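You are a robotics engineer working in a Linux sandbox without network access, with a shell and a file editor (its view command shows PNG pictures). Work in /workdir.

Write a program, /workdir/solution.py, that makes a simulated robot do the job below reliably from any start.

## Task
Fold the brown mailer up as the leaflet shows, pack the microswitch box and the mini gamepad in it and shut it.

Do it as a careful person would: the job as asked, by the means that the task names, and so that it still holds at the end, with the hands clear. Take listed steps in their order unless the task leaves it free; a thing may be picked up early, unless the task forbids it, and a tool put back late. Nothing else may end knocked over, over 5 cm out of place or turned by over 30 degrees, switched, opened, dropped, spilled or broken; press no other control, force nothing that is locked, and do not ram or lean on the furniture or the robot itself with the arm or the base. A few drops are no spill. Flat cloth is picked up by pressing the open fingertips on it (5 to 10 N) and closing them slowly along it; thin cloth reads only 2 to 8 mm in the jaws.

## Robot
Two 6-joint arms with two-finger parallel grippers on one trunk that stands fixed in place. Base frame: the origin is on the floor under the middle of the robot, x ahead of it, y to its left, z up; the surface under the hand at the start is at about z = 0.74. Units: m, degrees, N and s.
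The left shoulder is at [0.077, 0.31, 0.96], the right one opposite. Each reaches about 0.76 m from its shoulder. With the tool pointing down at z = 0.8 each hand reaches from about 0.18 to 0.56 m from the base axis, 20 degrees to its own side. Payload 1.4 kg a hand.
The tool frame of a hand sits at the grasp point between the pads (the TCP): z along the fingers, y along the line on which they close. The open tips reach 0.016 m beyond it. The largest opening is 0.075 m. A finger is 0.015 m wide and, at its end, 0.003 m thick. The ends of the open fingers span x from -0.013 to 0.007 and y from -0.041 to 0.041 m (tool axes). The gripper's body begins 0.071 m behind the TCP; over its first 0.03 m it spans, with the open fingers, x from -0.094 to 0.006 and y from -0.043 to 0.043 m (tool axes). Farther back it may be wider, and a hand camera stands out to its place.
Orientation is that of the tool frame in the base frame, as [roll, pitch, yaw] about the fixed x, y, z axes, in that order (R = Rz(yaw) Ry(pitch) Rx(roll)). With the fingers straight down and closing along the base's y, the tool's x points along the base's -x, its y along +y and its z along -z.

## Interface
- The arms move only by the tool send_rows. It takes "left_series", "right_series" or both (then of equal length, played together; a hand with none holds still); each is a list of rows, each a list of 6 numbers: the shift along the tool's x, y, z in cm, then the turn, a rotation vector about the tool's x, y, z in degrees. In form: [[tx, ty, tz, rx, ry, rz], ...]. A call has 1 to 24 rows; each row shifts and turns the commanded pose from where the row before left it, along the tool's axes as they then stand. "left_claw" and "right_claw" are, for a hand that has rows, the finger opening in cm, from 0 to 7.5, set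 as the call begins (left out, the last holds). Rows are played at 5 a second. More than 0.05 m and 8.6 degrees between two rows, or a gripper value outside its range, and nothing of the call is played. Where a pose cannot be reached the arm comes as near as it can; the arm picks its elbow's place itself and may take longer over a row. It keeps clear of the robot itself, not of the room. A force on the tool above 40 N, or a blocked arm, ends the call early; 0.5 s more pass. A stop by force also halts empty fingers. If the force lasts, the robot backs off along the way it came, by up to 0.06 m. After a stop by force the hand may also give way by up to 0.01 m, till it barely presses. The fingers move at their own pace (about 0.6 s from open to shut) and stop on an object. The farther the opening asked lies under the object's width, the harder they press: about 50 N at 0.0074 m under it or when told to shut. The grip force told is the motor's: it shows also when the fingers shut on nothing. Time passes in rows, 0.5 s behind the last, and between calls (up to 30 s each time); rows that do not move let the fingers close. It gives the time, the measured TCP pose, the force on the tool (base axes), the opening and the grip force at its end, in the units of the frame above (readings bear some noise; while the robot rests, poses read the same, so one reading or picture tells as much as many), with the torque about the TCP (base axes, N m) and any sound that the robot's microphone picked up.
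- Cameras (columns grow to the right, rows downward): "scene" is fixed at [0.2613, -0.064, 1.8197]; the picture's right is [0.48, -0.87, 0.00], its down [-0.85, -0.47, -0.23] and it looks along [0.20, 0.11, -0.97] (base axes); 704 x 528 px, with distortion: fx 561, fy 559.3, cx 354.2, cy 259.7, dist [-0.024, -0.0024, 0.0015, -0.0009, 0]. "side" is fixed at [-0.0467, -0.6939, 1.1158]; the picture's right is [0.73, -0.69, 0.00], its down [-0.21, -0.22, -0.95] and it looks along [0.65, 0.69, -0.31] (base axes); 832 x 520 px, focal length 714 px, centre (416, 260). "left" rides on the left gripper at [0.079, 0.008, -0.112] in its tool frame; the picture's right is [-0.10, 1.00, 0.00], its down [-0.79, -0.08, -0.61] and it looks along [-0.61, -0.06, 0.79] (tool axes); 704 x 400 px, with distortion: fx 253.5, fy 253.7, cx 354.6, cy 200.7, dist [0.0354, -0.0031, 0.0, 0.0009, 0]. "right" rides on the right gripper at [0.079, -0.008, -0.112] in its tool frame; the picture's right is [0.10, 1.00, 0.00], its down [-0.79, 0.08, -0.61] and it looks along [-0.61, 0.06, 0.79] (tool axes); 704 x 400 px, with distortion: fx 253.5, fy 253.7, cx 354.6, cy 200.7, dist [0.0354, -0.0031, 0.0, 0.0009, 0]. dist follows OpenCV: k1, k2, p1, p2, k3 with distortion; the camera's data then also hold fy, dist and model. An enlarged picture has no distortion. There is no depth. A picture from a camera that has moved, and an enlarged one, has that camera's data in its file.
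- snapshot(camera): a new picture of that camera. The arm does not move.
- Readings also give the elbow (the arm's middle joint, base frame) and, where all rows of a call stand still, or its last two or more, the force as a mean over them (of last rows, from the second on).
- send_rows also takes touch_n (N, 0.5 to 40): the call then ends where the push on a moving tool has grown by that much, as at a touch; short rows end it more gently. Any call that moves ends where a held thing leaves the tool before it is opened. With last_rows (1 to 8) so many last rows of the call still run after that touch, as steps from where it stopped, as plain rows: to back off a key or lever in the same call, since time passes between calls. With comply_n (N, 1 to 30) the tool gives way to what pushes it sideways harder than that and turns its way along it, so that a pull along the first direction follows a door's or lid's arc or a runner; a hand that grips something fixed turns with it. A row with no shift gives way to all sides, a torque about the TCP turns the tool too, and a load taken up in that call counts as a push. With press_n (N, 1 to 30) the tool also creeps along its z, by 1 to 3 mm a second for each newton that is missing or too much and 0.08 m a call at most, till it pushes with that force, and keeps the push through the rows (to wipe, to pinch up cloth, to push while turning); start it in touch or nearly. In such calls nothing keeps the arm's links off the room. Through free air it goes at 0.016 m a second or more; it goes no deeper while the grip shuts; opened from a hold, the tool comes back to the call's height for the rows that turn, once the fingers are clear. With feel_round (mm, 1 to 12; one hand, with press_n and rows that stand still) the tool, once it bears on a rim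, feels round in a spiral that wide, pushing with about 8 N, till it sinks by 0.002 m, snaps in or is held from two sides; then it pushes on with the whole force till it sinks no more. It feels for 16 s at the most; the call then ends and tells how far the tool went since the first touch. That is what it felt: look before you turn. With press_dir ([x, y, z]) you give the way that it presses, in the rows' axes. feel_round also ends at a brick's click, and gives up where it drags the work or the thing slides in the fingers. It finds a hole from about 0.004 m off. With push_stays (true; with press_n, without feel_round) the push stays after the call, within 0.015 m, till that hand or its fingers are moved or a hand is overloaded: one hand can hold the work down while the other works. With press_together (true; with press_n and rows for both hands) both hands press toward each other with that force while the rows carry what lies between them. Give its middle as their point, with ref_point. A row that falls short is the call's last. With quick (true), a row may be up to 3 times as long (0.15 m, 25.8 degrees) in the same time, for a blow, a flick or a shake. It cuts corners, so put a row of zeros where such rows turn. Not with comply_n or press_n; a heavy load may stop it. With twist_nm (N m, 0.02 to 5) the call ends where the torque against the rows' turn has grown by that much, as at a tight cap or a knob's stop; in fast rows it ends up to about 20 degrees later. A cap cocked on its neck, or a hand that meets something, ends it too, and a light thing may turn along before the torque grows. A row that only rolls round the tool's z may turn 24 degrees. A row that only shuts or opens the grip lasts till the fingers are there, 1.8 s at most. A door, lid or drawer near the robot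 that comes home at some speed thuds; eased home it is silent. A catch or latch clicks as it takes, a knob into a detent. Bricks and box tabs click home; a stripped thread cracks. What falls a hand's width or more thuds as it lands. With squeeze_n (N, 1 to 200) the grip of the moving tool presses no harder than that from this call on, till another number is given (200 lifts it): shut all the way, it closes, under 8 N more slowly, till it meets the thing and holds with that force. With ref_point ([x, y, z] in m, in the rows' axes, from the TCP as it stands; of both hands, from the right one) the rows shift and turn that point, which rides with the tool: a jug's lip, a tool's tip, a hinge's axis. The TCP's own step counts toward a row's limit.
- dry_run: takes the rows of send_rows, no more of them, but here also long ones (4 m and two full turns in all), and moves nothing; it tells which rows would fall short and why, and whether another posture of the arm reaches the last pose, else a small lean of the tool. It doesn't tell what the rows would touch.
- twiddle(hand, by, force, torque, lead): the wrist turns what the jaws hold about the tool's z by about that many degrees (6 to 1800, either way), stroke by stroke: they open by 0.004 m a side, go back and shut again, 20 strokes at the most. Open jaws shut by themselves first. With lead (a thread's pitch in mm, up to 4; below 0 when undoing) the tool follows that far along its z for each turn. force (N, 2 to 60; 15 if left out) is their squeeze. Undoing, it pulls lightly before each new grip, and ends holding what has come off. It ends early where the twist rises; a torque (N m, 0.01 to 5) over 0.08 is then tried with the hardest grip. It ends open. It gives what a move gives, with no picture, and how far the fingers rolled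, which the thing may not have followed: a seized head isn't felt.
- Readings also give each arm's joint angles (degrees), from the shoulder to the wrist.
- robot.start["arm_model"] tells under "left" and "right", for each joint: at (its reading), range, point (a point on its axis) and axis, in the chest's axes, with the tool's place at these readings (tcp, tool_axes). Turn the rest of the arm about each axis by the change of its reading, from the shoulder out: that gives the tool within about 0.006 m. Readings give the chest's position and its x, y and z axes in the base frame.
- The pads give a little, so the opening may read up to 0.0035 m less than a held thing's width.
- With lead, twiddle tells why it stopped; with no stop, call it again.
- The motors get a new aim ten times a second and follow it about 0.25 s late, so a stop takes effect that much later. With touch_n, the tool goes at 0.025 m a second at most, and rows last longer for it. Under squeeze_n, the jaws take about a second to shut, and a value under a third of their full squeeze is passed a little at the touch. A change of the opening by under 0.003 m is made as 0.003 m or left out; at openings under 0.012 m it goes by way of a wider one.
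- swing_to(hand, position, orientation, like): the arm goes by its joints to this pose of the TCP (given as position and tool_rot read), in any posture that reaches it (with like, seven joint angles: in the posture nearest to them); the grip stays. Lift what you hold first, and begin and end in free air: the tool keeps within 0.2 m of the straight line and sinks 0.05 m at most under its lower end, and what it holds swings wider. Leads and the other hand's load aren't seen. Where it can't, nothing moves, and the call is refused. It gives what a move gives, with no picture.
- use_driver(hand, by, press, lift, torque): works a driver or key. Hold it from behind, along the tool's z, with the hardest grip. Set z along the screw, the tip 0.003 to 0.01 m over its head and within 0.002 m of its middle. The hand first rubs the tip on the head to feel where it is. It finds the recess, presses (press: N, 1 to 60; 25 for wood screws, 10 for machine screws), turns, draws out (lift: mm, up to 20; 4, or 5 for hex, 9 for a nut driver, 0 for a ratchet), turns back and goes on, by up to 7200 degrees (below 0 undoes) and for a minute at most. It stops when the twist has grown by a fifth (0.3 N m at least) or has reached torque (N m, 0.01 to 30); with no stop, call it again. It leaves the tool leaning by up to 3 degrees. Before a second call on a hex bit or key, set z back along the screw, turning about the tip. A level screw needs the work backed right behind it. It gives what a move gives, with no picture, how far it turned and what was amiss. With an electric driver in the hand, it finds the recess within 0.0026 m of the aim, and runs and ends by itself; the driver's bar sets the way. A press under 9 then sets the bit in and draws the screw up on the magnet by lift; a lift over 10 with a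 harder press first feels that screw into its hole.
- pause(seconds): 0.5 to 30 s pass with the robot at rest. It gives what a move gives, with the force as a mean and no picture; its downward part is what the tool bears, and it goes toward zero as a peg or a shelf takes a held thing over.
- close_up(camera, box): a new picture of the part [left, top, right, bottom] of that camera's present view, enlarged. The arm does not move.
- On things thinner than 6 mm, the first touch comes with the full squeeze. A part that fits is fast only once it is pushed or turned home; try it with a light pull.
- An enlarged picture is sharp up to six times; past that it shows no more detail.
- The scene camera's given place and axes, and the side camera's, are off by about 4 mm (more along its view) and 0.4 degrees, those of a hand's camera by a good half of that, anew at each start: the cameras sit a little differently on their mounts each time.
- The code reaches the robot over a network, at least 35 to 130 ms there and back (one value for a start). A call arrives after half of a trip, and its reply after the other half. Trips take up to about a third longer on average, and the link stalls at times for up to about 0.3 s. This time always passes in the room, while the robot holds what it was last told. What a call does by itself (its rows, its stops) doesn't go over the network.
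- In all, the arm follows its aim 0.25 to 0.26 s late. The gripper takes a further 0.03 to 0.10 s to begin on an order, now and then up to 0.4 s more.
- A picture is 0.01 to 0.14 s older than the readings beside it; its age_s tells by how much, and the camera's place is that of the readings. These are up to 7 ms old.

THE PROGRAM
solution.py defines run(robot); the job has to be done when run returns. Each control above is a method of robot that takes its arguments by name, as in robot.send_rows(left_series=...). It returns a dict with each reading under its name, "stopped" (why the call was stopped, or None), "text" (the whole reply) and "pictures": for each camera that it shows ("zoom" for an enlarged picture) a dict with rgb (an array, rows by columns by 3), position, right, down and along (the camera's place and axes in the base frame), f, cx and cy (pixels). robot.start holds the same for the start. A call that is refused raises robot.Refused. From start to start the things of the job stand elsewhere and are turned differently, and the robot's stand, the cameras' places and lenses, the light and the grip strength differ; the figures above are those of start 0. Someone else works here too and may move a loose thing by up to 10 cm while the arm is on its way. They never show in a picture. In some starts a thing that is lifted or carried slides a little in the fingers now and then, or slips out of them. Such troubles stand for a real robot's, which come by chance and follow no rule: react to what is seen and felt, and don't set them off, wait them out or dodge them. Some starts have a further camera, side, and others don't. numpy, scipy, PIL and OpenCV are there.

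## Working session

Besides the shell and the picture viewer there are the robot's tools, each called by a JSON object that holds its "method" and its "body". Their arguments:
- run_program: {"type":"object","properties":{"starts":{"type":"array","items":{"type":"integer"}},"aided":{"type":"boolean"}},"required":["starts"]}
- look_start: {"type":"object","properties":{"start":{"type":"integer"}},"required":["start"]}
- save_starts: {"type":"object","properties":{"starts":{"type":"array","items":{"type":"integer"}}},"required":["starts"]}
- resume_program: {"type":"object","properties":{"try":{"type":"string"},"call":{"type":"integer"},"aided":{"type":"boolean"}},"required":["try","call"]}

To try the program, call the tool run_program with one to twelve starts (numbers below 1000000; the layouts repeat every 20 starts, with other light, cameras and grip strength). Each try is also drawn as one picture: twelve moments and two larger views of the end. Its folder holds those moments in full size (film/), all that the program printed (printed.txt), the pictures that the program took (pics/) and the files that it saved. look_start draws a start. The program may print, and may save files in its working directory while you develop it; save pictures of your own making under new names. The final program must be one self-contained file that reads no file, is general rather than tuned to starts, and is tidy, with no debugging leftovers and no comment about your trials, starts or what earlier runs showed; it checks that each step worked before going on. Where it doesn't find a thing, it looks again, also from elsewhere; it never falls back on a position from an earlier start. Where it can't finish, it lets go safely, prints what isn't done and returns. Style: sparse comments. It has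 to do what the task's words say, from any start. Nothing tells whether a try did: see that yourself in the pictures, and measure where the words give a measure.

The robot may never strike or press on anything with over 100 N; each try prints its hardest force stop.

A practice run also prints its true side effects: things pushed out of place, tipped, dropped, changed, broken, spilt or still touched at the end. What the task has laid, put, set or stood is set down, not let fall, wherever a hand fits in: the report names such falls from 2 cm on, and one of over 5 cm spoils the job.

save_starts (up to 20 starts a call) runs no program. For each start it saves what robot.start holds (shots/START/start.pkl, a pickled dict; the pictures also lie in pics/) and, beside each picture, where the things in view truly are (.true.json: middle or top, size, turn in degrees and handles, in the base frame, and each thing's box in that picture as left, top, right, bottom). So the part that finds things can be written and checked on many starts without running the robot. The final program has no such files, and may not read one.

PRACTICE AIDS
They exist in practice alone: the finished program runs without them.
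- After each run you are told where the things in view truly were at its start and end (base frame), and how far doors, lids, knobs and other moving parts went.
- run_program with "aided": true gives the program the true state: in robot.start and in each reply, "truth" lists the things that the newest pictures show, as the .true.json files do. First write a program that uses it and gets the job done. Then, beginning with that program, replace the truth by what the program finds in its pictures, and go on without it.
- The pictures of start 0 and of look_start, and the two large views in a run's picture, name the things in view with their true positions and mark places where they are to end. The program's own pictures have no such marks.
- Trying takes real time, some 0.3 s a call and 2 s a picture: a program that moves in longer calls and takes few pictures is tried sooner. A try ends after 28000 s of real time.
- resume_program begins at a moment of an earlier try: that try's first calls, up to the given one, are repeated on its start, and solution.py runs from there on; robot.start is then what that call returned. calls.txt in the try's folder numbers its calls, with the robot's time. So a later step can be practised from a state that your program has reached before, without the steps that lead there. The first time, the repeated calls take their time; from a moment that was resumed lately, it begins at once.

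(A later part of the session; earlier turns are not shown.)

{"method": "run_program", "body": {"starts": [212,213,214,215,216,217,218,219,220,221,222,223], "aided": false}}

```text
start 212: the program ran to its end; ended at 849 s after 575 calls; force stops 0; side effects: none; picture: runs/107_start212/film.png
truly, at the start (base frame, m): brown mailer middle [0.491, 0.124, 0.741], turned -90.0 degrees; microswitch box middle [0.465, -0.207, 0.748], turned 17.0 degrees; brown mailer inside top [0.495, 0.124, 0.743], turned -90.0 degrees; mini gamepad middle [0.561, 0.469, 0.748], turned 123.0 degrees; brown mailer left front ear middle [0.411, 0.231, 0.741], turned to -0.0 degrees (shut 90.0, open 0.0); brown mailer left inner wall middle [0.49, 0.307, 0.741], turned to -0.0 degrees (shut 90.0, open 0.0); brown mailer left wall top middle [0.49, 0.275, 0.741], turned to -0.0 degrees (shut 90.0, open 0.0)
truly, at the end (base frame, m): brown mailer middle [0.394, -0.004, 0.741], turned -81.0 degrees; microswitch box middle [0.392, -0.005, 0.751], turned 101.0 degrees; brown mailer inside top [0.398, -0.003, 0.743], turned -81.0 degrees; mini gamepad middle [0.393, -0.004, 0.768], turned 100.0 degrees; brown mailer left wall top middle [0.381, 0.081, 0.8], turned to 92.6 degrees (shut 90.0, open 0.0); brown mailer right wall top middle [0.408, -0.088, 0.801], turned to 89.8 degrees (shut 90.0, open 0.0); brown mailer right front ear middle [0.379, -0.092, 0.77], turned to 89.4 degrees (shut 90.0, open 0.0); brown mailer left outer wall middle [0.38, 0.084, 0.771], turned to 89.5 degrees (shut 90.0, open 0.0); brown mailer left front ear middle [0.352, 0.076, 0.77], turned to 89.4 degrees (shut 90.0, open 0.0); brown mailer right outer wall middle [0.408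, -0.091, 0.771], turned to 89.5 degrees (shut 90.0, open 0.0); brown mailer left inner wall middle [0.381, 0.077, 0.772], turned to 86.7 degrees (shut 90.0, open 0.0); brown mailer left back ear middle [0.409, 0.085, 0.769], turned to 89.5 degrees (shut 90.0, open 0.0); brown mailer left lid wing middle [0.384, 0.071, 0.777], turned to 95.0 degrees (shut 90.0, open 0.0); brown mailer right inner wall middle [0.407, -0.084, 0.772], turned to 89.5 degrees (shut 90.0, open 0.0); brown mailer right lid wing middle [0.407, -0.078, 0.777], turned to 92.9 degrees (shut 90.0, open 0.0); brown mailer right back ear middle [0.436, -0.083, 0.769], turned to 89.5 degrees (shut 90.0, open 0.0)
truly, parts that move: brown mailer left front ear turns from 90 (shut) to 0 (open) degrees: -0 at the start, -0.1 to 170.4 on the way, 89.4 at the end; brown mailer left inner wall turns from 90 (shut) to 0 (open) degrees: -0 at the start, -0 to 108.9 on the way, 86.7 at the end; brown mailer left wall top turns from 90 (shut) to 0 (open) degrees: -0 at the start, -0 to 99.3 on the way, 92.6 at the end; brown mailer left outer wall turns from 90 (shut) to 0 (open) degrees: -0 at the start, -0.2 to 90.5 on the way, 89.5 at the end; brown mailer front wall turns from 90 (shut) to 0 (open) degrees: 0 at the start, -0.4 to 92.2 on the way, 89.2 at the end; brown mailer left back ear turns from 90 (shut) to 0 (open) degrees: 0 at the start, -0.3 to 172 on the way, 89.5 at the end; brown mailer right front ear turns from 90 (shut) to 0 (open) degrees: -0 at the start, -0.1 to 169.9 on the way, 89.4 at the end; brown mailer back wall turns from 90 (shut) to 0 (open) degrees: -0 at the start, -0 to 139.1 on the way, 91.2 at the end
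The mailer is folded, packed and shut.

start 213: the program ran to its end; ended at 788 s after 535 calls; force stops 0; side effects: none; picture: runs/107_start213/film.png
truly, at the start (base frame, m): brown mailer middle [0.323, -0.057, 0.741], turned -99.0 degrees; microswitch box middle [0.333, -0.394, 0.748], turned 117.0 degrees; brown mailer inside top [0.327, -0.058, 0.743], turned -99.0 degrees; mini gamepad middle [0.415, 0.263, 0.748], turned -42.0 degrees; brown mailer left outer wall middle [0.342, 0.059, 0.741], turned to -0.0 degrees (shut 90.0, open 0.0); brown mailer left wall top middle [0.347, 0.092, 0.741], turned to -0.0 degrees (shut 90.0, open 0.0); brown mailer left inner wall middle [0.352, 0.123, 0.741], turned to -0.0 degrees (shut 90.0, open 0.0); brown mailer left front ear middle [0.262, 0.061, 0.741], turned to -0.0 degrees (shut 90.0, open 0.0); brown mailer left back ear middle [0.419, 0.036, 0.741], turned to 0.0 degrees (shut 90.0, open 0.0); brown mailer front wall middle [0.243, -0.045, 0.741], turned to 0.0 degrees (shut 90.0, open 0.0); brown mailer back wall middle [0.403, -0.07, 0.741], turned to -0.0 degrees (shut 90.0, open 0.0); brown mailer left lid wing middle [0.497, 0.014, 0.741], turned to 0.0 degrees (shut 90.0, open 0.0); brown mailer right outer wall middle [0.304, -0.174, 0.741], turned to -0.0 degrees (shut 90.0, open 0.0); brown mailer right wall top middle [0.299, -0.206, 0.741], turned to -0.0 degrees (shut 90.0, open 0.0); brown mailer right front ear middle [0.227, -0.151, 0.741], turned to -0.0 degrees (shut 90.0, open 0.0); brown mailer right inner wall middle [0.294, -0.238, 0.741], turned to -0.0 degrees (shut 90.0, open 0.0)
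truly, at the end (base frame, m): brown mailer middle [0.399, 0.003, 0.741], turned -82.0 degrees; microswitch box middle [0.396, 0.0, 0.751], turned -81.0 degrees; brown mailer inside top [0.403, 0.003, 0.743], turned -82.0 degrees; mini gamepad middle [0.395, 0.006, 0.768], turned -79.0 degrees; yellow t-shirt middle [0.549, 0.417, 0.772], its own corners (two of the hem, then the upper outer ends) [[0.544, 0.496, 0.741], [0.553, 0.424, 0.741], [0.451, 0.368, 0.741], [0.626, 0.472, 0.741]], the middle of its top edge [0.527, 0.333, 0.745], 20% lying open; brown mailer left wall top middle [0.387, 0.087, 0.801], turned to 89.3 degrees (shut 90.0, open 0.0); brown mailer left outer wall middle [0.387, 0.09, 0.771], turned to 89.5 degrees (shut 90.0, open 0.0); brown mailer left front ear middle [0.358, 0.083, 0.77], turned to 89.4 degrees (shut 90.0, open 0.0); brown mailer right wall top middle [0.411, -0.082, 0.801], turned to 90.1 degrees (shut 90.0, open 0.0); brown mailer left inner wall middle [0.387, 0.083, 0.772], turned to 90.0 degrees (shut 90.0, open 0.0); brown mailer right front ear middle [0.382, -0.086, 0.77], turned to 89.4 degrees (shut 90.0, open 0.0); brown mailer left lid wing middle [0.389, 0.078, 0.777], turned to 93.0 degrees (shut 90.0, open 0.0); brown mailer left back ear middle [0.415, 0.091, 0.769], turned to 89.5 degrees (shut 90.0, open 0.0); brown mailer right outer wall middle [0.411, -0.085, 0.771], turned to 89.5 degrees (shut 90.0, open 0.0); brown mailer right inner wall middle [0.41, -0.078, 0.772], turned to 89.2 degrees (shut 90.0, open 0.0); brown mailer right lid wing middle [0.41, -0.072, 0.777], turned to 94.3 degrees (shut 90.0, open 0.0)
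truly, parts that move: brown mailer left outer wall turns from 90 (shut) to 0 (open) degrees: -0 at the start, -0 to 90.5 on the way, 89.5 at the end; brown mailer left wall top turns from 90 (shut) to 0 (open) degrees: -0 at the start, -0 to 99.2 on the way, 89.3 at the end; brown mailer left inner wall turns from 90 (shut) to 0 (open) degrees: -0 at the start, -0 to 111.3 on the way, 90 at the end; brown mailer left front ear turns from 90 (shut) to 0 (open) degrees: -0 at the start, -0 to 170.3 on the way, 89.4 at the end; brown mailer left back ear turns from 90 (shut) to 0 (open) degrees: 0 at the start, -0.1 to 172 on the way, 89.5 at the end; brown mailer front wall turns from 90 (shut) to 0 (open) degrees: 0 at the start, -3.8 to 91.9 on the way, 89.2 at the end; brown mailer back wall turns from 90 (shut) to 0 (open) degrees: -0 at the start, -0 to 138.5 on the way, 91.2 at the end; brown mailer left lid wing turns from 90 (shut) to 0 (open) degrees: 0 at the start, -0.6 to 170.4 on the way, 93 at the end
The mailer is folded, packed and shut.

start 214: the program ran to its end; ended at 831 s after 560 calls; force stops 0; side effects: none; picture: runs/107_start214/film.png
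truly, at the start (base frame, m): brown mailer middle [0.28, -0.085, 0.741], turned -63.0 degrees; microswitch box middle [0.343, -0.359, 0.748], turned -65.0 degrees; brown mailer inside top [0.283, -0.083, 0.743], turned -63.0 degrees; mini gamepad middle [0.379, 0.268, 0.748], turned 54.0 degrees; brown mailer right inner wall middle [0.363, -0.248, 0.741], turned to -0.0 degrees (shut 90.0, open 0.0); brown mailer left back ear middle [0.302, 0.047, 0.741], turned to 0.0 degrees (shut 90.0, open 0.0); brown mailer right wall top middle [0.348, -0.22, 0.741], turned to -0.0 degrees (shut 90.0, open 0.0); brown mailer left outer wall middle [0.226, 0.02, 0.741], turned to -0.0 degrees (shut 90.0, open 0.0); brown mailer left wall top middle [0.211, 0.049, 0.741], turned to -0.0 degrees (shut 90.0, open 0.0); brown mailer left inner wall middle [0.197, 0.078, 0.741], turned to -0.0 degrees (shut 90.0, open 0.0); brown mailer right outer wall middle [0.333, -0.19, 0.741], turned to -0.0 degrees (shut 90.0, open 0.0); brown mailer left lid wing middle [0.378, 0.075, 0.741], turned to 0.0 degrees (shut 90.0, open 0.0); brown mailer right back ear middle [0.399, -0.145, 0.741], turned to 0.0 degrees (shut 90.0, open 0.0); brown mailer right front ear middle [0.258, -0.217, 0.741], turned to -0.0 degrees (shut 90.0, open 0.0); brown mailer back wall middle [0.352, -0.048, 0.741], turned to -0.0 degrees (shut 90.0, open 0.0); brown mailer left front ear middle [0.16, -0.026, 0.741], turned to -0.0 degrees (shut 90.0, open 0.0)
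truly, at the end (base frame, m): brown mailer middle [0.396, -0.002, 0.741], turned -82.0 degrees; microswitch box middle [0.397, -0.003, 0.751], turned 99.0 degrees; brown mailer inside top [0.4, -0.002, 0.743], turned -82.0 degrees; mini gamepad middle [0.393, 0.001, 0.768], turned -81.0 degrees; brown mailer left wall top middle [0.385, 0.082, 0.801], turned to 90.4 degrees (shut 90.0, open 0.0); brown mailer right wall top middle [0.408, -0.087, 0.801], turned to 90.0 degrees (shut 90.0, open 0.0); yellow t-shirt middle [0.549, 0.467, 0.772], its own corners (two of the hem, then the upper outer ends) [[0.545, 0.546, 0.741], [0.553, 0.474, 0.741], [0.451, 0.418, 0.741], [0.626, 0.522, 0.741]], the middle of its top edge [0.527, 0.383, 0.745], 20% lying open; brown mailer right front ear middle [0.379, -0.091, 0.77], turned to 89.4 degrees (shut 90.0, open 0.0); brown mailer left outer wall middle [0.384, 0.085, 0.771], turned to 89.5 degrees (shut 90.0, open 0.0); brown mailer left front ear middle [0.356, 0.078, 0.77], turned to 89.4 degrees (shut 90.0, open 0.0); brown mailer right outer wall middle [0.408, -0.09, 0.771], turned to 89.5 degrees (shut 90.0, open 0.0); brown mailer left inner wall middle [0.385, 0.078, 0.772], turned to 88.9 degrees (shut 90.0, open 0.0); brown mailer left lid wing middle [0.387, 0.073, 0.777], turned to 93.7 degrees (shut 90.0, open 0.0); brown mailer left back ear middle [0.413, 0.086, 0.769], turned to 89.5 degrees (shut 90.0, open 0.0); brown mailer right inner wall middle [0.407, -0.083, 0.772], turned to 89.3 degrees (shut 90.0, open 0.0); brown mailer right lid wing middle [0.408, -0.077, 0.777], turned to 94.3 degrees (shut 90.0, open 0.0)
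truly, parts that move: brown mailer right inner wall turns from 90 (shut) to 0 (open) degrees: -0 at the start, -0 to 106 on the way, 89.3 at the end; brown mailer left back ear turns from 90 (shut) to 0 (open) degrees: 0 at the start, -0.1 to 172 on the way, 89.5 at the end; brown mailer right wall top turns from 90 (shut) to 0 (open) degrees: -0 at the start, -0 to 98.6 on the way, 90 at the end; brown mailer left outer wall turns from 90 (shut) to 0 (open) degrees: -0 at the start, -0.6 to 90.4 on the way, 89.5 at the end; brown mailer left wall top turns from 90 (shut) to 0 (open) degrees: -0 at the start, -0 to 99.2 on the way, 90.4 at the end; brown mailer left inner wall turns from 90 (shut) to 0 (open) degrees: -0 at the start, -0 to 110.2 on the way, 88.9 at the end; brown mailer right outer wall turns from 90 (shut) to 0 (open) degrees: -0 at the start, -0.7 to 90.5 on the way, 89.5 at the end; brown mailer left lid wing turns from 90 (shut) to 0 (open) degrees: 0 at the start, 0 to 170 on the way, 93.7 at the end
The mailer is folded, packed and shut.

start 215: the program ran to its end; ended at 840 s after 551 calls; force stops 0; side effects: none; picture: runs/107_start215/film.png
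truly, at the start (base frame, m): brown mailer middle [0.322, -0.013, 0.741], turned -87.0 degrees; microswitch box middle [0.385, -0.27, 0.748], turned -152.0 degrees; brown mailer inside top [0.326, -0.012, 0.743], turned -87.0 degrees; mini gamepad middle [0.33, 0.37, 0.748], turned 127.0 degrees; brown mailer right outer wall middle [0.328, -0.13, 0.741], turned to -0.0 degrees (shut 90.0, open 0.0); brown mailer right wall top middle [0.33, -0.163, 0.741], turned to -0.0 degrees (shut 90.0, open 0.0); brown mailer right front ear middle [0.248, -0.124, 0.741], turned to -0.0 degrees (shut 90.0, open 0.0); brown mailer right inner wall middle [0.332, -0.195, 0.741], turned to -0.0 degrees (shut 90.0, open 0.0); brown mailer right back ear middle [0.407, -0.116, 0.741], turned to 0.0 degrees (shut 90.0, open 0.0); brown mailer front wall middle [0.242, -0.017, 0.741], turned to 0.0 degrees (shut 90.0, open 0.0); brown mailer back wall middle [0.403, -0.008, 0.741], turned to -0.0 degrees (shut 90.0, open 0.0); brown mailer left inner wall middle [0.313, 0.17, 0.741], turned to -0.0 degrees (shut 90.0, open 0.0); brown mailer left wall top middle [0.315, 0.138, 0.741], turned to -0.0 degrees (shut 90.0, open 0.0); brown mailer left outer wall middle [0.316, 0.105, 0.741], turned to -0.0 degrees (shut 90.0, open 0.0); brown mailer right lid wing middle [0.488, -0.103, 0.741], turned to 0.0 degrees (shut 90.0, open 0.0); brown mailer left front ear middle [0.237, 0.091, 0.741], turned to -0.0 degrees (shut 90.0, open 0.0)
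truly, at the end (base frame, m): brown mailer middle [0.403, -0.002, 0.741], turned -83.0 degrees; microswitch box middle [0.404, -0.008, 0.751], turned -81.0 degrees; brown mailer inside top [0.407, -0.002, 0.743], turned -83.0 degrees; mini gamepad middle [0.4, -0.004, 0.768], turned 97.0 degrees; brown mailer left wall top middle [0.392, 0.082, 0.801], turned to 90.3 degrees (shut 90.0, open 0.0); brown mailer right wall top middle [0.415, -0.087, 0.801], turned to 89.9 degrees (shut 90.0, open 0.0); brown mailer right front ear middle [0.385, -0.091, 0.77], turned to 89.4 degrees (shut 90.0, open 0.0); brown mailer left outer wall middle [0.392, 0.085, 0.771], turned to 89.5 degrees (shut 90.0, open 0.0); brown mailer left front ear middle [0.363, 0.078, 0.77], turned to 89.4 degrees (shut 90.0, open 0.0); brown mailer left inner wall middle [0.393, 0.078, 0.772], turned to 89.0 degrees (shut 90.0, open 0.0); brown mailer right outer wall middle [0.415, -0.09, 0.771], turned to 89.5 degrees (shut 90.0, open 0.0); brown mailer left lid wing middle [0.395, 0.072, 0.777], turned to 94.9 degrees (shut 90.0, open 0.0); yellow t-shirt middle [0.549, 0.517, 0.772], its own corners (two of the hem, then the upper outer ends) [[0.544, 0.596, 0.741], [0.553, 0.524, 0.741], [0.451, 0.468, 0.741], [0.626, 0.572, 0.741]], the middle of its top edge [0.527, 0.433, 0.745], 20% lying open; brown mailer left back ear middle [0.421, 0.086, 0.769], turned to 89.5 degrees (shut 90.0, open 0.0); brown mailer right inner wall middle [0.414, -0.083, 0.772], turned to 89.4 degrees (shut 90.0, open 0.0); brown mailer right lid wing middle [0.414, -0.077, 0.777], turned to 94.4 degrees (shut 90.0, open 0.0)
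truly, parts that move: brown mailer right outer wall turns from 90 (shut) to 0 (open) degrees: -0 at the start, -0 to 90.5 on the way, 89.5 at the end; brown mailer right wall top turns from 90 (shut) to 0 (open) degrees: -0 at the start, -0 to 99.2 on the way, 89.9 at the end; brown mailer right front ear turns from 90 (shut) to 0 (open) degrees: -0 at the start, -0 to 170 on the way, 89.4 at the end; brown mailer right inner wall turns from 90 (shut) to 0 (open) degrees: -0 at the start, -0 to 110.9 on the way, 89.4 at the end; brown mailer right back ear turns from 90 (shut) to 0 (open) degrees: 0 at the start, -4.4 to 172 on the way, 89.5 at the end; brown mailer front wall turns from 90 (shut) to 0 (open) degrees: 0 at the start, -5.4 to 91.8 on the way, 89.2 at the end; brown mailer back wall turns from 90 (shut) to 0 (open) degrees: -0 at the start, -0 to 138.5 on the way, 91.2 at the end; brown mailer left inner wall turns from 90 (shut) to 0 (open) degrees: -0 at the start, -0 to 110.2 on the way, 89 at the end
The mailer is folded, packed and shut.

start 216: the program ran to its end; ended at 759 s after 523 calls; force stops 0; side effects: none; picture: runs/107_start216/film.png
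truly, at the start (base frame, m): brown mailer middle [0.263, -0.027, 0.741], turned -123.0 degrees; microswitch box middle [0.331, -0.367, 0.748], turned 35.0 degrees; brown mailer inside top [0.266, -0.03, 0.743], turned -123.0 degrees; mini gamepad middle [0.397, 0.33, 0.748], turned 112.0 degrees; brown mailer left wall top middle [0.345, 0.1, 0.741], turned to -0.0 degrees (shut 90.0, open 0.0); brown mailer right lid wing middle [0.345, -0.197, 0.741], turned to 0.0 degrees (shut 90.0, open 0.0); brown mailer left outer wall middle [0.327, 0.072, 0.741], turned to -0.0 degrees (shut 90.0, open 0.0); brown mailer left inner wall middle [0.362, 0.126, 0.741], turned to -0.0 degrees (shut 90.0, open 0.0); brown mailer left front ear middle [0.254, 0.106, 0.741], turned to -0.0 degrees (shut 90.0, open 0.0); brown mailer lid middle [0.398, -0.114, 0.741], turned to -0.0 degrees (shut 90.0, open 0.0); brown mailer right back ear middle [0.272, -0.161, 0.741], turned to 0.0 degrees (shut 90.0, open 0.0); brown mailer left back ear middle [0.388, 0.02, 0.741], turned to 0.0 degrees (shut 90.0, open 0.0); brown mailer back wall middle [0.331, -0.071, 0.741], turned to -0.0 degrees (shut 90.0, open 0.0); brown mailer tuck flap middle [0.462, -0.155, 0.741], turned to -0.0 degrees (shut 90.0, open 0.0); brown mailer front wall middle [0.195, 0.016, 0.741], turned to 0.0 degrees (shut 90.0, open 0.0); brown mailer right outer wall middle [0.199, -0.127, 0.741], turned to -0.0 degrees (shut 90.0, open 0.0)
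truly, at the end (base frame, m): brown mailer middle [0.385, -0.006, 0.741], turned -81.0 degrees; microswitch box middle [0.383, -0.015, 0.751], turned 101.0 degrees; brown mailer inside top [0.389, -0.005, 0.743], turned -81.0 degrees; mini gamepad middle [0.381, -0.006, 0.768], turned 101.0 degrees; brown mailer right wall top middle [0.399, -0.09, 0.801], turned to 89.6 degrees (shut 90.0, open 0.0); brown mailer left wall top middle [0.371, 0.078, 0.801], turned to 90.1 degrees (shut 90.0, open 0.0); yellow t-shirt middle [0.549, 0.467, 0.772], its own corners (two of the hem, then the upper outer ends) [[0.545, 0.546, 0.741], [0.553, 0.474, 0.741], [0.451, 0.418, 0.741], [0.626, 0.522, 0.741]], the middle of its top edge [0.527, 0.383, 0.745], 20% lying open; brown mailer right outer wall middle [0.4, -0.093, 0.771], turned to 89.5 degrees (shut 90.0, open 0.0); brown mailer left outer wall middle [0.371, 0.081, 0.771], turned to 89.5 degrees (shut 90.0, open 0.0); brown mailer right inner wall middle [0.399, -0.086, 0.772], turned to 89.7 degrees (shut 90.0, open 0.0); brown mailer left front ear middle [0.342, 0.073, 0.77], turned to 89.4 degrees (shut 90.0, open 0.0); brown mailer right lid wing middle [0.399, -0.08, 0.777], turned to 94.5 degrees (shut 90.0, open 0.0); brown mailer left inner wall middle [0.372, 0.074, 0.772], turned to 89.2 degrees (shut 90.0, open 0.0); brown mailer left back ear middle [0.399, 0.083, 0.769], turned to 89.5 degrees (shut 90.0, open 0.0); brown mailer left lid wing middle [0.374, 0.069, 0.777], turned to 94.0 degrees (shut 90.0, open 0.0); brown mailer right back ear middle [0.427, -0.085, 0.769], turned to 89.5 degrees (shut 90.0, open 0.0)
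truly, parts that move: brown mailer left wall top turns from 90 (shut) to 0 (open) degrees: -0 at the start, -0 to 98.7 on the way, 90.1 at the end; brown mailer right lid wing turns from 90 (shut) to 0 (open) degrees: 0 at the start, 0 to 172 on the way, 94.5 at the end; brown mailer left outer wall turns from 90 (shut) to 0 (open) degrees: -0 at the start, -0.6 to 90.5 on the way, 89.5 at the end; brown mailer left inner wall turns from 90 (shut) to 0 (open) degrees: -0 at the start, -0 to 110.8 on the way, 89.2 at the end; brown mailer left front ear turns from 90 (shut) to 0 (open) degrees: -0 at the start, -0 to 171.2 on the way, 89.4 at the end; brown mailer lid turns from 90 (shut) to 0 (open) degrees: -0 at the start, -7.1 to 91.5 on the way, 91.5 at the end; brown mailer right back ear turns from 90 (shut) to 0 (open) degrees: 0 at the start, -3.9 to 172 on the way, 89.5 at the end; brown mailer left back ear turns from 90 (shut) to 0 (open) degrees: 0 at the start, -0.1 to 172 on the way, 89.5 at the end
The mailer is folded, packed and shut.

start 217: the program ran to its end; ended at 811 s after 532 calls; force stops 0; side effects: none; picture: runs/107_start217/film.png
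truly, at the start (base frame, m): brown mailer middle [0.36, -0.013, 0.741], turned -68.0 degrees; microswitch box middle [0.41, -0.338, 0.748], turned -53.0 degrees; brown mailer inside top [0.364, -0.011, 0.743], turned -68.0 degrees; mini gamepad middle [0.424, 0.278, 0.748], turned -55.0 degrees; brown mailer left wall top middle [0.305, 0.128, 0.741], turned to -0.0 degrees (shut 90.0, open 0.0); brown mailer left outer wall middle [0.317, 0.097, 0.741], turned to -0.0 degrees (shut 90.0, open 0.0); brown mailer left inner wall middle [0.293, 0.157, 0.741], turned to -0.0 degrees (shut 90.0, open 0.0); brown mailer left back ear middle [0.395, 0.117, 0.741], turned to 0.0 degrees (shut 90.0, open 0.0); brown mailer left front ear middle [0.247, 0.058, 0.741], turned to -0.0 degrees (shut 90.0, open 0.0); brown mailer right front ear middle [0.326, -0.142, 0.741], turned to -0.0 degrees (shut 90.0, open 0.0); brown mailer right wall top middle [0.416, -0.153, 0.741], turned to -0.0 degrees (shut 90.0, open 0.0); brown mailer right inner wall middle [0.427, -0.183, 0.741], turned to -0.0 degrees (shut 90.0, open 0.0); brown mailer back wall middle [0.436, 0.017, 0.741], turned to -0.0 degrees (shut 90.0, open 0.0); brown mailer left lid wing middle [0.474, 0.138, 0.741], turned to 0.0 degrees (shut 90.0, open 0.0); brown mailer right outer wall middle [0.404, -0.122, 0.741], turned to -0.0 degrees (shut 90.0, open 0.0); brown mailer front wall middle [0.285, -0.042, 0.741], turned to 0.0 degrees (shut 90.0, open 0.0)
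truly, at the end (base frame, m): brown mailer middle [0.387, -0.004, 0.741], turned -84.0 degrees; microswitch box middle [0.389, -0.005, 0.751], turned 96.0 degrees; brown mailer inside top [0.391, -0.004, 0.743], turned -84.0 degrees; mini gamepad middle [0.387, 0.001, 0.768], turned -83.0 degrees; brown mailer right wall top middle [0.395, -0.089, 0.801], turned to 90.2 degrees (shut 90.0, open 0.0); brown mailer left wall top middle [0.378, 0.081, 0.801], turned to 90.2 degrees (shut 90.0, open 0.0); brown mailer right front ear middle [0.366, -0.092, 0.77], turned to 89.4 degrees (shut 90.0, open 0.0); brown mailer right outer wall middle [0.396, -0.092, 0.771], turned to 89.5 degrees (shut 90.0, open 0.0); brown mailer left outer wall middle [0.378, 0.084, 0.771], turned to 89.5 degrees (shut 90.0, open 0.0); brown mailer left front ear middle [0.349, 0.078, 0.77], turned to 89.4 degrees (shut 90.0, open 0.0); brown mailer right inner wall middle [0.395, -0.085, 0.772], turned to 89.1 degrees (shut 90.0, open 0.0); brown mailer left inner wall middle [0.379, 0.077, 0.772], turned to 89.1 degrees (shut 90.0, open 0.0); brown mailer right lid wing middle [0.396, -0.08, 0.777], turned to 92.2 degrees (shut 90.0, open 0.0); brown mailer left lid wing middle [0.38, 0.072, 0.777], turned to 92.4 degrees (shut 90.0, open 0.0); brown mailer left back ear middle [0.406, 0.083, 0.769], turned to 89.5 degrees (shut 90.0, open 0.0); brown mailer right back ear middle [0.424, -0.086, 0.769], turned to 89.5 degrees (shut 90.0, open 0.0)
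truly, parts that move: brown mailer left wall top turns from 90 (shut) to 0 (open) degrees: -0 at the start, -0 to 99 on the way, 90.2 at the end; brown mailer left outer wall turns from 90 (shut) to 0 (open) degrees: -0 at the start, -0.7 to 90.5 on the way, 89.5 at the end; brown mailer left inner wall turns from 90 (shut) to 0 (open) degrees: -0 at the start, -0 to 110 on the way, 89.1 at the end; brown mailer left back ear turns from 90 (shut) to 0 (open) degrees: 0 at the start, 0 to 172 on the way, 89.5 at the end; brown mailer left front ear turns from 90 (shut) to 0 (open) degrees: -0 at the start, -0 to 170 on the way, 89.4 at the end; brown mailer right front ear turns from 90 (shut) to 0 (open) degrees: -0 at the start, -0 to 171.9 on the way, 89.4 at the end; brown mailer right wall top turns from 90 (shut) to 0 (open) degrees: -0 at the start, -0 to 98.7 on the way, 90.2 at the end; brown mailer right inner wall turns from 90 (shut) to 0 (open) degrees: -0 at the start, -0 to 106.6 on the way, 89.1 at the end
The mailer is folded, packed and shut.

start 218: the program ran to its end; ended at 793 s after 536 calls; force stops 0; side effects: none; picture: runs/107_start218/film.png
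truly, at the start (base frame, m): brown mailer middle [0.428, -0.063, 0.741], turned -104.0 degrees; microswitch box middle [0.416, -0.368, 0.748], turned -135.0 degrees; brown mailer inside top [0.432, -0.063, 0.743], turned -104.0 degrees; mini gamepad middle [0.524, 0.317, 0.748], turned -168.0 degrees; brown mailer right front ear middle [0.325, -0.148, 0.741], turned to -0.0 degrees (shut 90.0, open 0.0); brown mailer right outer wall middle [0.399, -0.177, 0.741], turned to -0.0 degrees (shut 90.0, open 0.0); brown mailer right wall top middle [0.391, -0.209, 0.741], turned to -0.0 degrees (shut 90.0, open 0.0); brown mailer right inner wall middle [0.384, -0.24, 0.741], turned to -0.0 degrees (shut 90.0, open 0.0); brown mailer right back ear middle [0.479, -0.186, 0.741], turned to 0.0 degrees (shut 90.0, open 0.0); brown mailer front wall middle [0.35, -0.043, 0.741], turned to 0.0 degrees (shut 90.0, open 0.0); brown mailer back wall middle [0.507, -0.082, 0.741], turned to -0.0 degrees (shut 90.0, open 0.0); brown mailer right lid wing middle [0.56, -0.197, 0.741], turned to 0.0 degrees (shut 90.0, open 0.0); brown mailer left front ear middle [0.377, 0.061, 0.741], turned to -0.0 degrees (shut 90.0, open 0.0); brown mailer lid middle [0.584, -0.101, 0.741], turned to -0.0 degrees (shut 90.0, open 0.0); brown mailer left outer wall middle [0.456, 0.052, 0.741], turned to -0.0 degrees (shut 90.0, open 0.0); brown mailer left back ear middle [0.531, 0.023, 0.741], turned to 0.0 degrees (shut 90.0, open 0.0)
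truly, at the end (base frame, m): brown mailer middle [0.396, -0.009, 0.741], turned -85.0 degrees; microswitch box middle [0.394, -0.014, 0.751], turned -84.0 degrees; brown mailer inside top [0.4, -0.009, 0.743], turned -85.0 degrees; mini gamepad middle [0.397, -0.012, 0.768], turned 95.0 degrees; brown mailer right wall top middle [0.403, -0.094, 0.801], turned to 90.0 degrees (shut 90.0, open 0.0); brown mailer right front ear middle [0.374, -0.097, 0.77], turned to 89.4 degrees (shut 90.0, open 0.0); brown mailer left wall top middle [0.39, 0.076, 0.801], turned to 89.5 degrees (shut 90.0, open 0.0); brown mailer right outer wall middle [0.404, -0.098, 0.771], turned to 89.5 degrees (shut 90.0, open 0.0); brown mailer right inner wall middle [0.403, -0.09, 0.772], turned to 89.3 degrees (shut 90.0, open 0.0); brown mailer right lid wing middle [0.404, -0.084, 0.777], turned to 94.4 degrees (shut 90.0, open 0.0); brown mailer left front ear middle [0.36, 0.073, 0.77], turned to 89.4 degrees (shut 90.0, open 0.0); brown mailer left outer wall middle [0.389, 0.079, 0.771], turned to 89.5 degrees (shut 90.0, open 0.0); brown mailer right back ear middle [0.432, -0.092, 0.769], turned to 89.5 degrees (shut 90.0, open 0.0); brown mailer left inner wall middle [0.39, 0.072, 0.772], turned to 89.8 degrees (shut 90.0, open 0.0); brown mailer left lid wing middle [0.392, 0.067, 0.777], turned to 91.5 degrees (shut 90.0, open 0.0); brown mailer left back ear middle [0.418, 0.078, 0.769], turned to 89.5 degrees (shut 90.0, open 0.0)
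truly, parts that move: brown mailer right front ear turns from 90 (shut) to 0 (open) degrees: -0 at the start, -0 to 167.8 on the way, 89.4 at the end; brown mailer right outer wall turns from 90 (shut) to 0 (open) degrees: -0 at the start, -0.5 to 90.5 on the way, 89.5 at the end; brown mailer right wall top turns from 90 (shut) to 0 (open) degrees: -0 at the start, -0 to 98.4 on the way, 90 at the end; brown mailer right inner wall turns from 90 (shut) to 0 (open) degrees: -0 at the start, -0 to 108.9 on the way, 89.3 at the end; brown mailer right back ear turns from 90 (shut) to 0 (open) degrees: 0 at the start, -5.1 to 172 on the way, 89.5 at the end; brown mailer front wall turns from 90 (shut) to 0 (open) degrees: 0 at the start, -2.4 to 92.8 on the way, 89.2 at the end; brown mailer back wall turns from 90 (shut) to 0 (open) degrees: -0 at the start, -0 to 139.5 on the way, 91.2 at the end; brown mailer right lid wing turns from 90 (shut) to 0 (open) degrees: 0 at the start, 0 to 172 on the way, 94.4 at the end
The mailer is folded, packed and shut.

start 219: the program ran to its end; ended at 838 s after 550 calls; force stops 0; side effects: none; picture: runs/107_start219/film.png
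truly, at the start (base frame, m): brown mailer middle [0.344, -0.003, 0.741], turned -59.0 degrees; microswitch box middle [0.31, -0.268, 0.748], turned -176.0 degrees; brown mailer inside top [0.348, -0.001, 0.743], turned -59.0 degrees; mini gamepad middle [0.364, 0.342, 0.748], turned 11.0 degrees; brown mailer right front ear middle [0.332, -0.136, 0.741], turned to -0.0 degrees (shut 90.0, open 0.0); brown mailer front wall middle [0.275, -0.045, 0.741], turned to 0.0 degrees (shut 90.0, open 0.0); brown mailer right outer wall middle [0.406, -0.104, 0.741], turned to -0.0 degrees (shut 90.0, open 0.0); brown mailer right wall top middle [0.423, -0.132, 0.741], turned to -0.0 degrees (shut 90.0, open 0.0); brown mailer left wall top middle [0.266, 0.126, 0.741], turned to -0.0 degrees (shut 90.0, open 0.0); brown mailer left outer wall middle [0.283, 0.098, 0.741], turned to -0.0 degrees (shut 90.0, open 0.0); brown mailer left inner wall middle [0.249, 0.153, 0.741], turned to -0.0 degrees (shut 90.0, open 0.0); brown mailer left front ear middle [0.22, 0.047, 0.741], turned to -0.0 degrees (shut 90.0, open 0.0); brown mailer right inner wall middle [0.44, -0.159, 0.741], turned to -0.0 degrees (shut 90.0, open 0.0); brown mailer left back ear middle [0.356, 0.13, 0.741], turned to 0.0 degrees (shut 90.0, open 0.0); brown mailer right back ear middle [0.468, -0.053, 0.741], turned to 0.0 degrees (shut 90.0, open 0.0); brown mailer back wall middle [0.414, 0.039, 0.741], turned to -0.0 degrees (shut 90.0, open 0.0)
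truly, at the end (base frame, m): brown mailer middle [0.408, -0.001, 0.741], turned -85.0 degrees; microswitch box middle [0.409, -0.009, 0.751], turned -85.0 degrees; brown mailer inside top [0.412, -0.001, 0.743], turned -85.0 degrees; mini gamepad middle [0.409, 0.006, 0.768], turned -86.0 degrees; brown mailer left wall top middle [0.402, 0.084, 0.801], turned to 89.8 degrees (shut 90.0, open 0.0); brown mailer right wall top middle [0.415, -0.086, 0.801], turned to 89.6 degrees (shut 90.0, open 0.0); brown mailer right front ear middle [0.386, -0.088, 0.77], turned to 89.4 degrees (shut 90.0, open 0.0); brown mailer left front ear middle [0.372, 0.081, 0.77], turned to 89.4 degrees (shut 90.0, open 0.0); brown mailer left outer wall middle [0.401, 0.087, 0.771], turned to 89.5 degrees (shut 90.0, open 0.0); brown mailer right outer wall middle [0.415, -0.089, 0.771], turned to 89.5 degrees (shut 90.0, open 0.0); yellow t-shirt middle [0.549, 0.517, 0.772], its own corners (two of the hem, then the upper outer ends) [[0.545, 0.596, 0.741], [0.553, 0.524, 0.741], [0.451, 0.468, 0.741], [0.626, 0.572, 0.741]], the middle of its top edge [0.527, 0.433, 0.745], 20% lying open; brown mailer left inner wall middle [0.402, 0.08, 0.772], turned to 89.5 degrees (shut 90.0, open 0.0); brown mailer right inner wall middle [0.415, -0.082, 0.772], turned to 89.7 degrees (shut 90.0, open 0.0); brown mailer left lid wing middle [0.404, 0.074, 0.777], turned to 95.2 degrees (shut 90.0, open 0.0); brown mailer right lid wing middle [0.416, -0.077, 0.777], turned to 92.9 degrees (shut 90.0, open 0.0); brown mailer left back ear middle [0.43, 0.086, 0.769], turned to 89.5 degrees (shut 90.0, open 0.0)
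truly, parts that move: brown mailer right front ear turns from 90 (shut) to 0 (open) degrees: -0 at the start, -0 to 167.9 on the way, 89.4 at the end; brown mailer front wall turns from 90 (shut) to 0 (open) degrees: 0 at the start, -1.2 to 91.3 on the way, 89.2 at the end; brown mailer right outer wall turns from 90 (shut) to 0 (open) degrees: -0 at the start, -0 to 90.5 on the way, 89.5 at the end; brown mailer right wall top turns from 90 (shut) to 0 (open) degrees: -0 at the start, -0 to 99.1 on the way, 89.6 at the end; brown mailer left wall top turns from 90 (shut) to 0 (open) degrees: -0 at the start, -0 to 99.1 on the way, 89.8 at the end; brown mailer left outer wall turns from 90 (shut) to 0 (open) degrees: -0 at the start, -0 to 90.5 on the way, 89.5 at the end; brown mailer left inner wall turns from 90 (shut) to 0 (open) degrees: -0 at the start, -0 to 104.6 on the way, 89.5 at the end; brown mailer left front ear turns from 90 (shut) to 0 (open) degrees: -0 at the start, -0 to 165.3 on the way, 89.4 at the end
The mailer is folded, packed and shut.

start 220: the program ran to its end; ended at 864 s after 555 calls; force stops 0; side effects: none; picture: runs/107_start220/film.png
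truly, at the start (base frame, m): brown mailer middle [0.44, -0.079, 0.741], turned -62.0 degrees; microswitch box middle [0.491, -0.357, 0.748], turned 126.0 degrees; brown mailer inside top [0.443, -0.077, 0.743], turned -62.0 degrees; mini gamepad middle [0.504, 0.319, 0.748], turned 45.0 degrees; brown mailer left inner wall middle [0.353, 0.082, 0.741], turned to -0.0 degrees (shut 90.0, open 0.0); brown mailer left wall top middle [0.369, 0.054, 0.741], turned to -0.0 degrees (shut 90.0, open 0.0); brown mailer left outer wall middle [0.384, 0.025, 0.741], turned to -0.0 degrees (shut 90.0, open 0.0); brown mailer left front ear middle [0.319, -0.022, 0.741], turned to -0.0 degrees (shut 90.0, open 0.0); brown mailer left back ear middle [0.459, 0.053, 0.741], turned to 0.0 degrees (shut 90.0, open 0.0); brown mailer right front ear middle [0.42, -0.211, 0.741], turned to -0.0 degrees (shut 90.0, open 0.0); brown mailer front wall middle [0.369, -0.117, 0.741], turned to 0.0 degrees (shut 90.0, open 0.0); brown mailer left lid wing middle [0.535, 0.084, 0.741], turned to 0.0 degrees (shut 90.0, open 0.0); brown mailer right outer wall middle [0.496, -0.183, 0.741], turned to -0.0 degrees (shut 90.0, open 0.0); brown mailer right wall top middle [0.511, -0.212, 0.741], turned to -0.0 degrees (shut 90.0, open 0.0); brown mailer back wall middle [0.511, -0.041, 0.741], turned to -0.0 degrees (shut 90.0, open 0.0); brown mailer right inner wall middle [0.526, -0.24, 0.741], turned to -0.0 degrees (shut 90.0, open 0.0)
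truly, at the end (base frame, m): brown mailer middle [0.394, 0.003, 0.741], turned -78.0 degrees; microswitch box middle [0.397, -0.004, 0.751], turned -78.0 degrees; brown mailer inside top [0.398, 0.003, 0.743], turned -78.0 degrees; mini gamepad middle [0.394, 0.005, 0.768], turned -77.0 degrees; brown mailer left wall top middle [0.377, 0.086, 0.801], turned to 90.3 degrees (shut 90.0, open 0.0); brown mailer right wall top middle [0.412, -0.081, 0.801], turned to 89.9 degrees (shut 90.0, open 0.0); brown mailer left outer wall middle [0.376, 0.089, 0.771], turned to 89.5 degrees (shut 90.0, open 0.0); brown mailer left front ear middle [0.348, 0.08, 0.77], turned to 89.4 degrees (shut 90.0, open 0.0); brown mailer right front ear middle [0.383, -0.087, 0.77], turned to 89.4 degrees (shut 90.0, open 0.0); brown mailer left inner wall middle [0.378, 0.082, 0.772], turned to 89.0 degrees (shut 90.0, open 0.0); brown mailer left back ear middle [0.405, 0.092, 0.769], turned to 89.5 degrees (shut 90.0, open 0.0); brown mailer left lid wing middle [0.38, 0.076, 0.777], turned to 94.6 degrees (shut 90.0, open 0.0); brown mailer right outer wall middle [0.412, -0.084, 0.771], turned to 89.5 degrees (shut 90.0, open 0.0); brown mailer right inner wall middle [0.411, -0.077, 0.772], turned to 89.4 degrees (shut 90.0, open 0.0); brown mailer right lid wing middle [0.411, -0.071, 0.777], turned to 93.5 degrees (shut 90.0, open 0.0); brown mailer right back ear middle [0.44, -0.075, 0.769], turned to 89.5 degrees (shut 90.0, open 0.0)
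truly, parts that move: brown mailer left inner wall turns from 90 (shut) to 0 (open) degrees: -0 at the start, -0 to 110.7 on the way, 89 at the end; brown mailer left wall top turns from 90 (shut) to 0 (open) degrees: -0 at the start, -0 to 98.5 on the way, 90.3 at the end; brown mailer left outer wall turns from 90 (shut) to 0 (open) degrees: -0 at the start, -0.1 to 90.4 on the way, 89.5 at the end; brown mailer left front ear turns from 90 (shut) to 0 (open) degrees: -0 at the start, -0.1 to 166.8 on the way, 89.4 at the end; brown mailer left back ear turns from 90 (shut) to 0 (open) degrees: 0 at the start, -0.6 to 172 on the way, 89.5 at the end; brown mailer right front ear turns from 90 (shut) to 0 (open) degrees: -0 at the start, -0 to 170.4 on the way, 89.4 at the end; brown mailer front wall turns from 90 (shut) to 0 (open) degrees: 0 at the start, -2.4 to 91.3 on the way, 89.2 at the end; brown mailer left lid wing turns from 90 (shut) to 0 (open) degrees: 0 at the start, 0 to 172 on the way, 94.6 at the end
The mailer is folded, packed and shut.

start 221: the program ran to its end; ended at 868 s after 585 calls; force stops 0; side effects: none; picture: runs/107_start221/film.png
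truly, at the start (base frame, m): brown mailer middle [0.431, 0.042, 0.741], turned -82.0 degrees; microswitch box middle [0.471, -0.23, 0.748], turned -154.0 degrees; brown mailer inside top [0.435, 0.043, 0.743], turned -82.0 degrees; mini gamepad middle [0.57, 0.373, 0.748], turned -156.0 degrees; brown mailer left inner wall middle [0.405, 0.223, 0.741], turned to -0.0 degrees (shut 90.0, open 0.0); brown mailer right inner wall middle [0.456, -0.139, 0.741], turned to -0.0 degrees (shut 90.0, open 0.0); brown mailer left wall top middle [0.409, 0.191, 0.741], turned to -0.0 degrees (shut 90.0, open 0.0); brown mailer right front ear middle [0.367, -0.076, 0.741], turned to -0.0 degrees (shut 90.0, open 0.0); brown mailer right wall top middle [0.452, -0.107, 0.741], turned to -0.0 degrees (shut 90.0, open 0.0)
truly, at the end (base frame, m): brown mailer middle [0.406, 0.002, 0.741], turned -88.0 degrees; microswitch box middle [0.406, -0.001, 0.751], turned -89.0 degrees; brown mailer inside top [0.41, 0.002, 0.743], turned -88.0 degrees; mini gamepad middle [0.407, 0.004, 0.768], turned 93.0 degrees; brown mailer left wall top middle [0.403, 0.087, 0.801], turned to 89.9 degrees (shut 90.0, open 0.0); brown mailer right wall top middle [0.41, -0.083, 0.801], turned to 88.6 degrees (shut 90.0, open 0.0); brown mailer left front ear middle [0.374, 0.086, 0.77], turned to 89.4 degrees (shut 90.0, open 0.0); brown mailer left outer wall middle [0.403, 0.091, 0.771], turned to 89.5 degrees (shut 90.0, open 0.0); brown mailer left inner wall middle [0.403, 0.084, 0.772], turned to 89.4 degrees (shut 90.0, open 0.0); brown mailer right front ear middle [0.381, -0.084, 0.77], turned to 89.4 degrees (shut 90.0, open 0.0); brown mailer left lid wing middle [0.405, 0.078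, 0.777], turned to 94.5 degrees (shut 90.0, open 0.0); brown mailer right outer wall middle [0.41, -0.086, 0.771], turned to 89.5 degrees (shut 90.0, open 0.0); brown mailer left back ear middle [0.431, 0.089, 0.769], turned to 89.5 degrees (shut 90.0, open 0.0); brown mailer right inner wall middle [0.41, -0.079, 0.772], turned to 90.7 degrees (shut 90.0, open 0.0); brown mailer right lid wing middle [0.411, -0.074, 0.777], turned to 92.3 degrees (shut 90.0, open 0.0); brown mailer right back ear middle [0.438, -0.082, 0.769], turned to 89.5 degrees (shut 90.0, open 0.0)
truly, parts that move: brown mailer left inner wall turns from 90 (shut) to 0 (open) degrees: -0 at the start, -0 to 105 on the way, 89.4 at the end; brown mailer right inner wall turns from 90 (shut) to 0 (open) degrees: -0 at the start, -0 to 107.4 on the way, 90.7 at the end; brown mailer left wall top turns from 90 (shut) to 0 (open) degrees: -0 at the start, -0 to 99.1 on the way, 89.9 at the end; brown mailer right front ear turns from 90 (shut) to 0 (open) degrees: -0 at the start, -0 to 170 on the way, 89.4 at the end; brown mailer right wall top turns from 90 (shut) to 0 (open) degrees: -0 at the start, -0 to 99.1 on the way, 88.6 at the end; brown mailer left front ear turns from 90 (shut) to 0 (open) degrees: -0 at the start, -0 to 169.3 on the way, 89.4 at the end; brown mailer left outer wall turns from 90 (shut) to 0 (open) degrees: -0 at the start, -0 to 90.4 on the way, 89.5 at the end; brown mailer left back ear turns from 90 (shut) to 0 (open) degrees: 0 at the start, -0.4 to 172 on the way, 89.5 at the end
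The mailer is folded, packed and shut.

start 222: the program ran to its end; ended at 773 s after 536 calls; force stops 0; side effects: none; picture: runs/107_start222/film.png
truly, at the start (base frame, m): brown mailer middle [0.248, -0.069, 0.741], turned -105.0 degrees; microswitch box middle [0.338, -0.325, 0.748], turned -64.0 degrees; brown mailer inside top [0.252, -0.07, 0.743], turned -105.0 degrees; mini gamepad middle [0.39, 0.297, 0.748], turned 163.0 degrees; brown mailer left outer wall middle [0.279, 0.045, 0.741], turned to -0.0 degrees (shut 90.0, open 0.0); brown mailer left wall top middle [0.287, 0.076, 0.741], turned to -0.0 degrees (shut 90.0, open 0.0); brown mailer left inner wall middle [0.296, 0.107, 0.741], turned to -0.0 degrees (shut 90.0, open 0.0); brown mailer left front ear middle [0.199, 0.055, 0.741], turned to -0.0 degrees (shut 90.0, open 0.0); brown mailer left back ear middle [0.353, 0.014, 0.741], turned to 0.0 degrees (shut 90.0, open 0.0); brown mailer front wall middle [0.17, -0.048, 0.741], turned to 0.0 degrees (shut 90.0, open 0.0); brown mailer back wall middle [0.326, -0.091, 0.741], turned to -0.0 degrees (shut 90.0, open 0.0); brown mailer left lid wing middle [0.429, -0.016, 0.741], turned to 0.0 degrees (shut 90.0, open 0.0); brown mailer lid middle [0.403, -0.111, 0.741], turned to -0.0 degrees (shut 90.0, open 0.0); brown mailer right outer wall middle [0.217, -0.183, 0.741], turned to -0.0 degrees (shut 90.0, open 0.0); brown mailer right front ear middle [0.143, -0.152, 0.741], turned to -0.0 degrees (shut 90.0, open 0.0); brown mailer right back ear middle [0.296, -0.194, 0.741], turned to 0.0 degrees (shut 90.0, open 0.0)
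truly, at the end (base frame, m): brown mailer middle [0.388, -0.003, 0.741], turned -82.0 degrees; microswitch box middle [0.387, -0.006, 0.751], turned 97.0 degrees; brown mailer inside top [0.392, -0.002, 0.743], turned -82.0 degrees; mini gamepad middle [0.383, -0.003, 0.768], turned 99.0 degrees; brown mailer right wall top middle [0.4, -0.087, 0.801], turned to 89.9 degrees (shut 90.0, open 0.0); brown mailer left wall top middle [0.376, 0.082, 0.801], turned to 90.1 degrees (shut 90.0, open 0.0); yellow t-shirt middle [0.549, 0.467, 0.772], its own corners (two of the hem, then the upper outer ends) [[0.545, 0.546, 0.741], [0.553, 0.474, 0.741], [0.451, 0.418, 0.741], [0.626, 0.522, 0.741]], the middle of its top edge [0.527, 0.383, 0.745], 20% lying open; brown mailer right front ear middle [0.371, -0.091, 0.77], turned to 89.4 degrees (shut 90.0, open 0.0); brown mailer right outer wall middle [0.4, -0.091, 0.771], turned to 89.5 degrees (shut 90.0, open 0.0); brown mailer left outer wall middle [0.376, 0.085, 0.771], turned to 89.5 degrees (shut 90.0, open 0.0); brown mailer left front ear middle [0.347, 0.077, 0.77], turned to 89.4 degrees (shut 90.0, open 0.0); brown mailer right inner wall middle [0.399, -0.083, 0.772], turned to 89.4 degrees (shut 90.0, open 0.0); brown mailer right lid wing middle [0.4, -0.078, 0.777], turned to 92.9 degrees (shut 90.0, open 0.0); brown mailer left inner wall middle [0.377, 0.078, 0.772], turned to 89.2 degrees (shut 90.0, open 0.0); brown mailer left lid wing middle [0.379, 0.073, 0.777], turned to 92.4 degrees (shut 90.0, open 0.0); brown mailer left back ear middle [0.405, 0.085, 0.769], turned to 89.5 degrees (shut 90.0, open 0.0)
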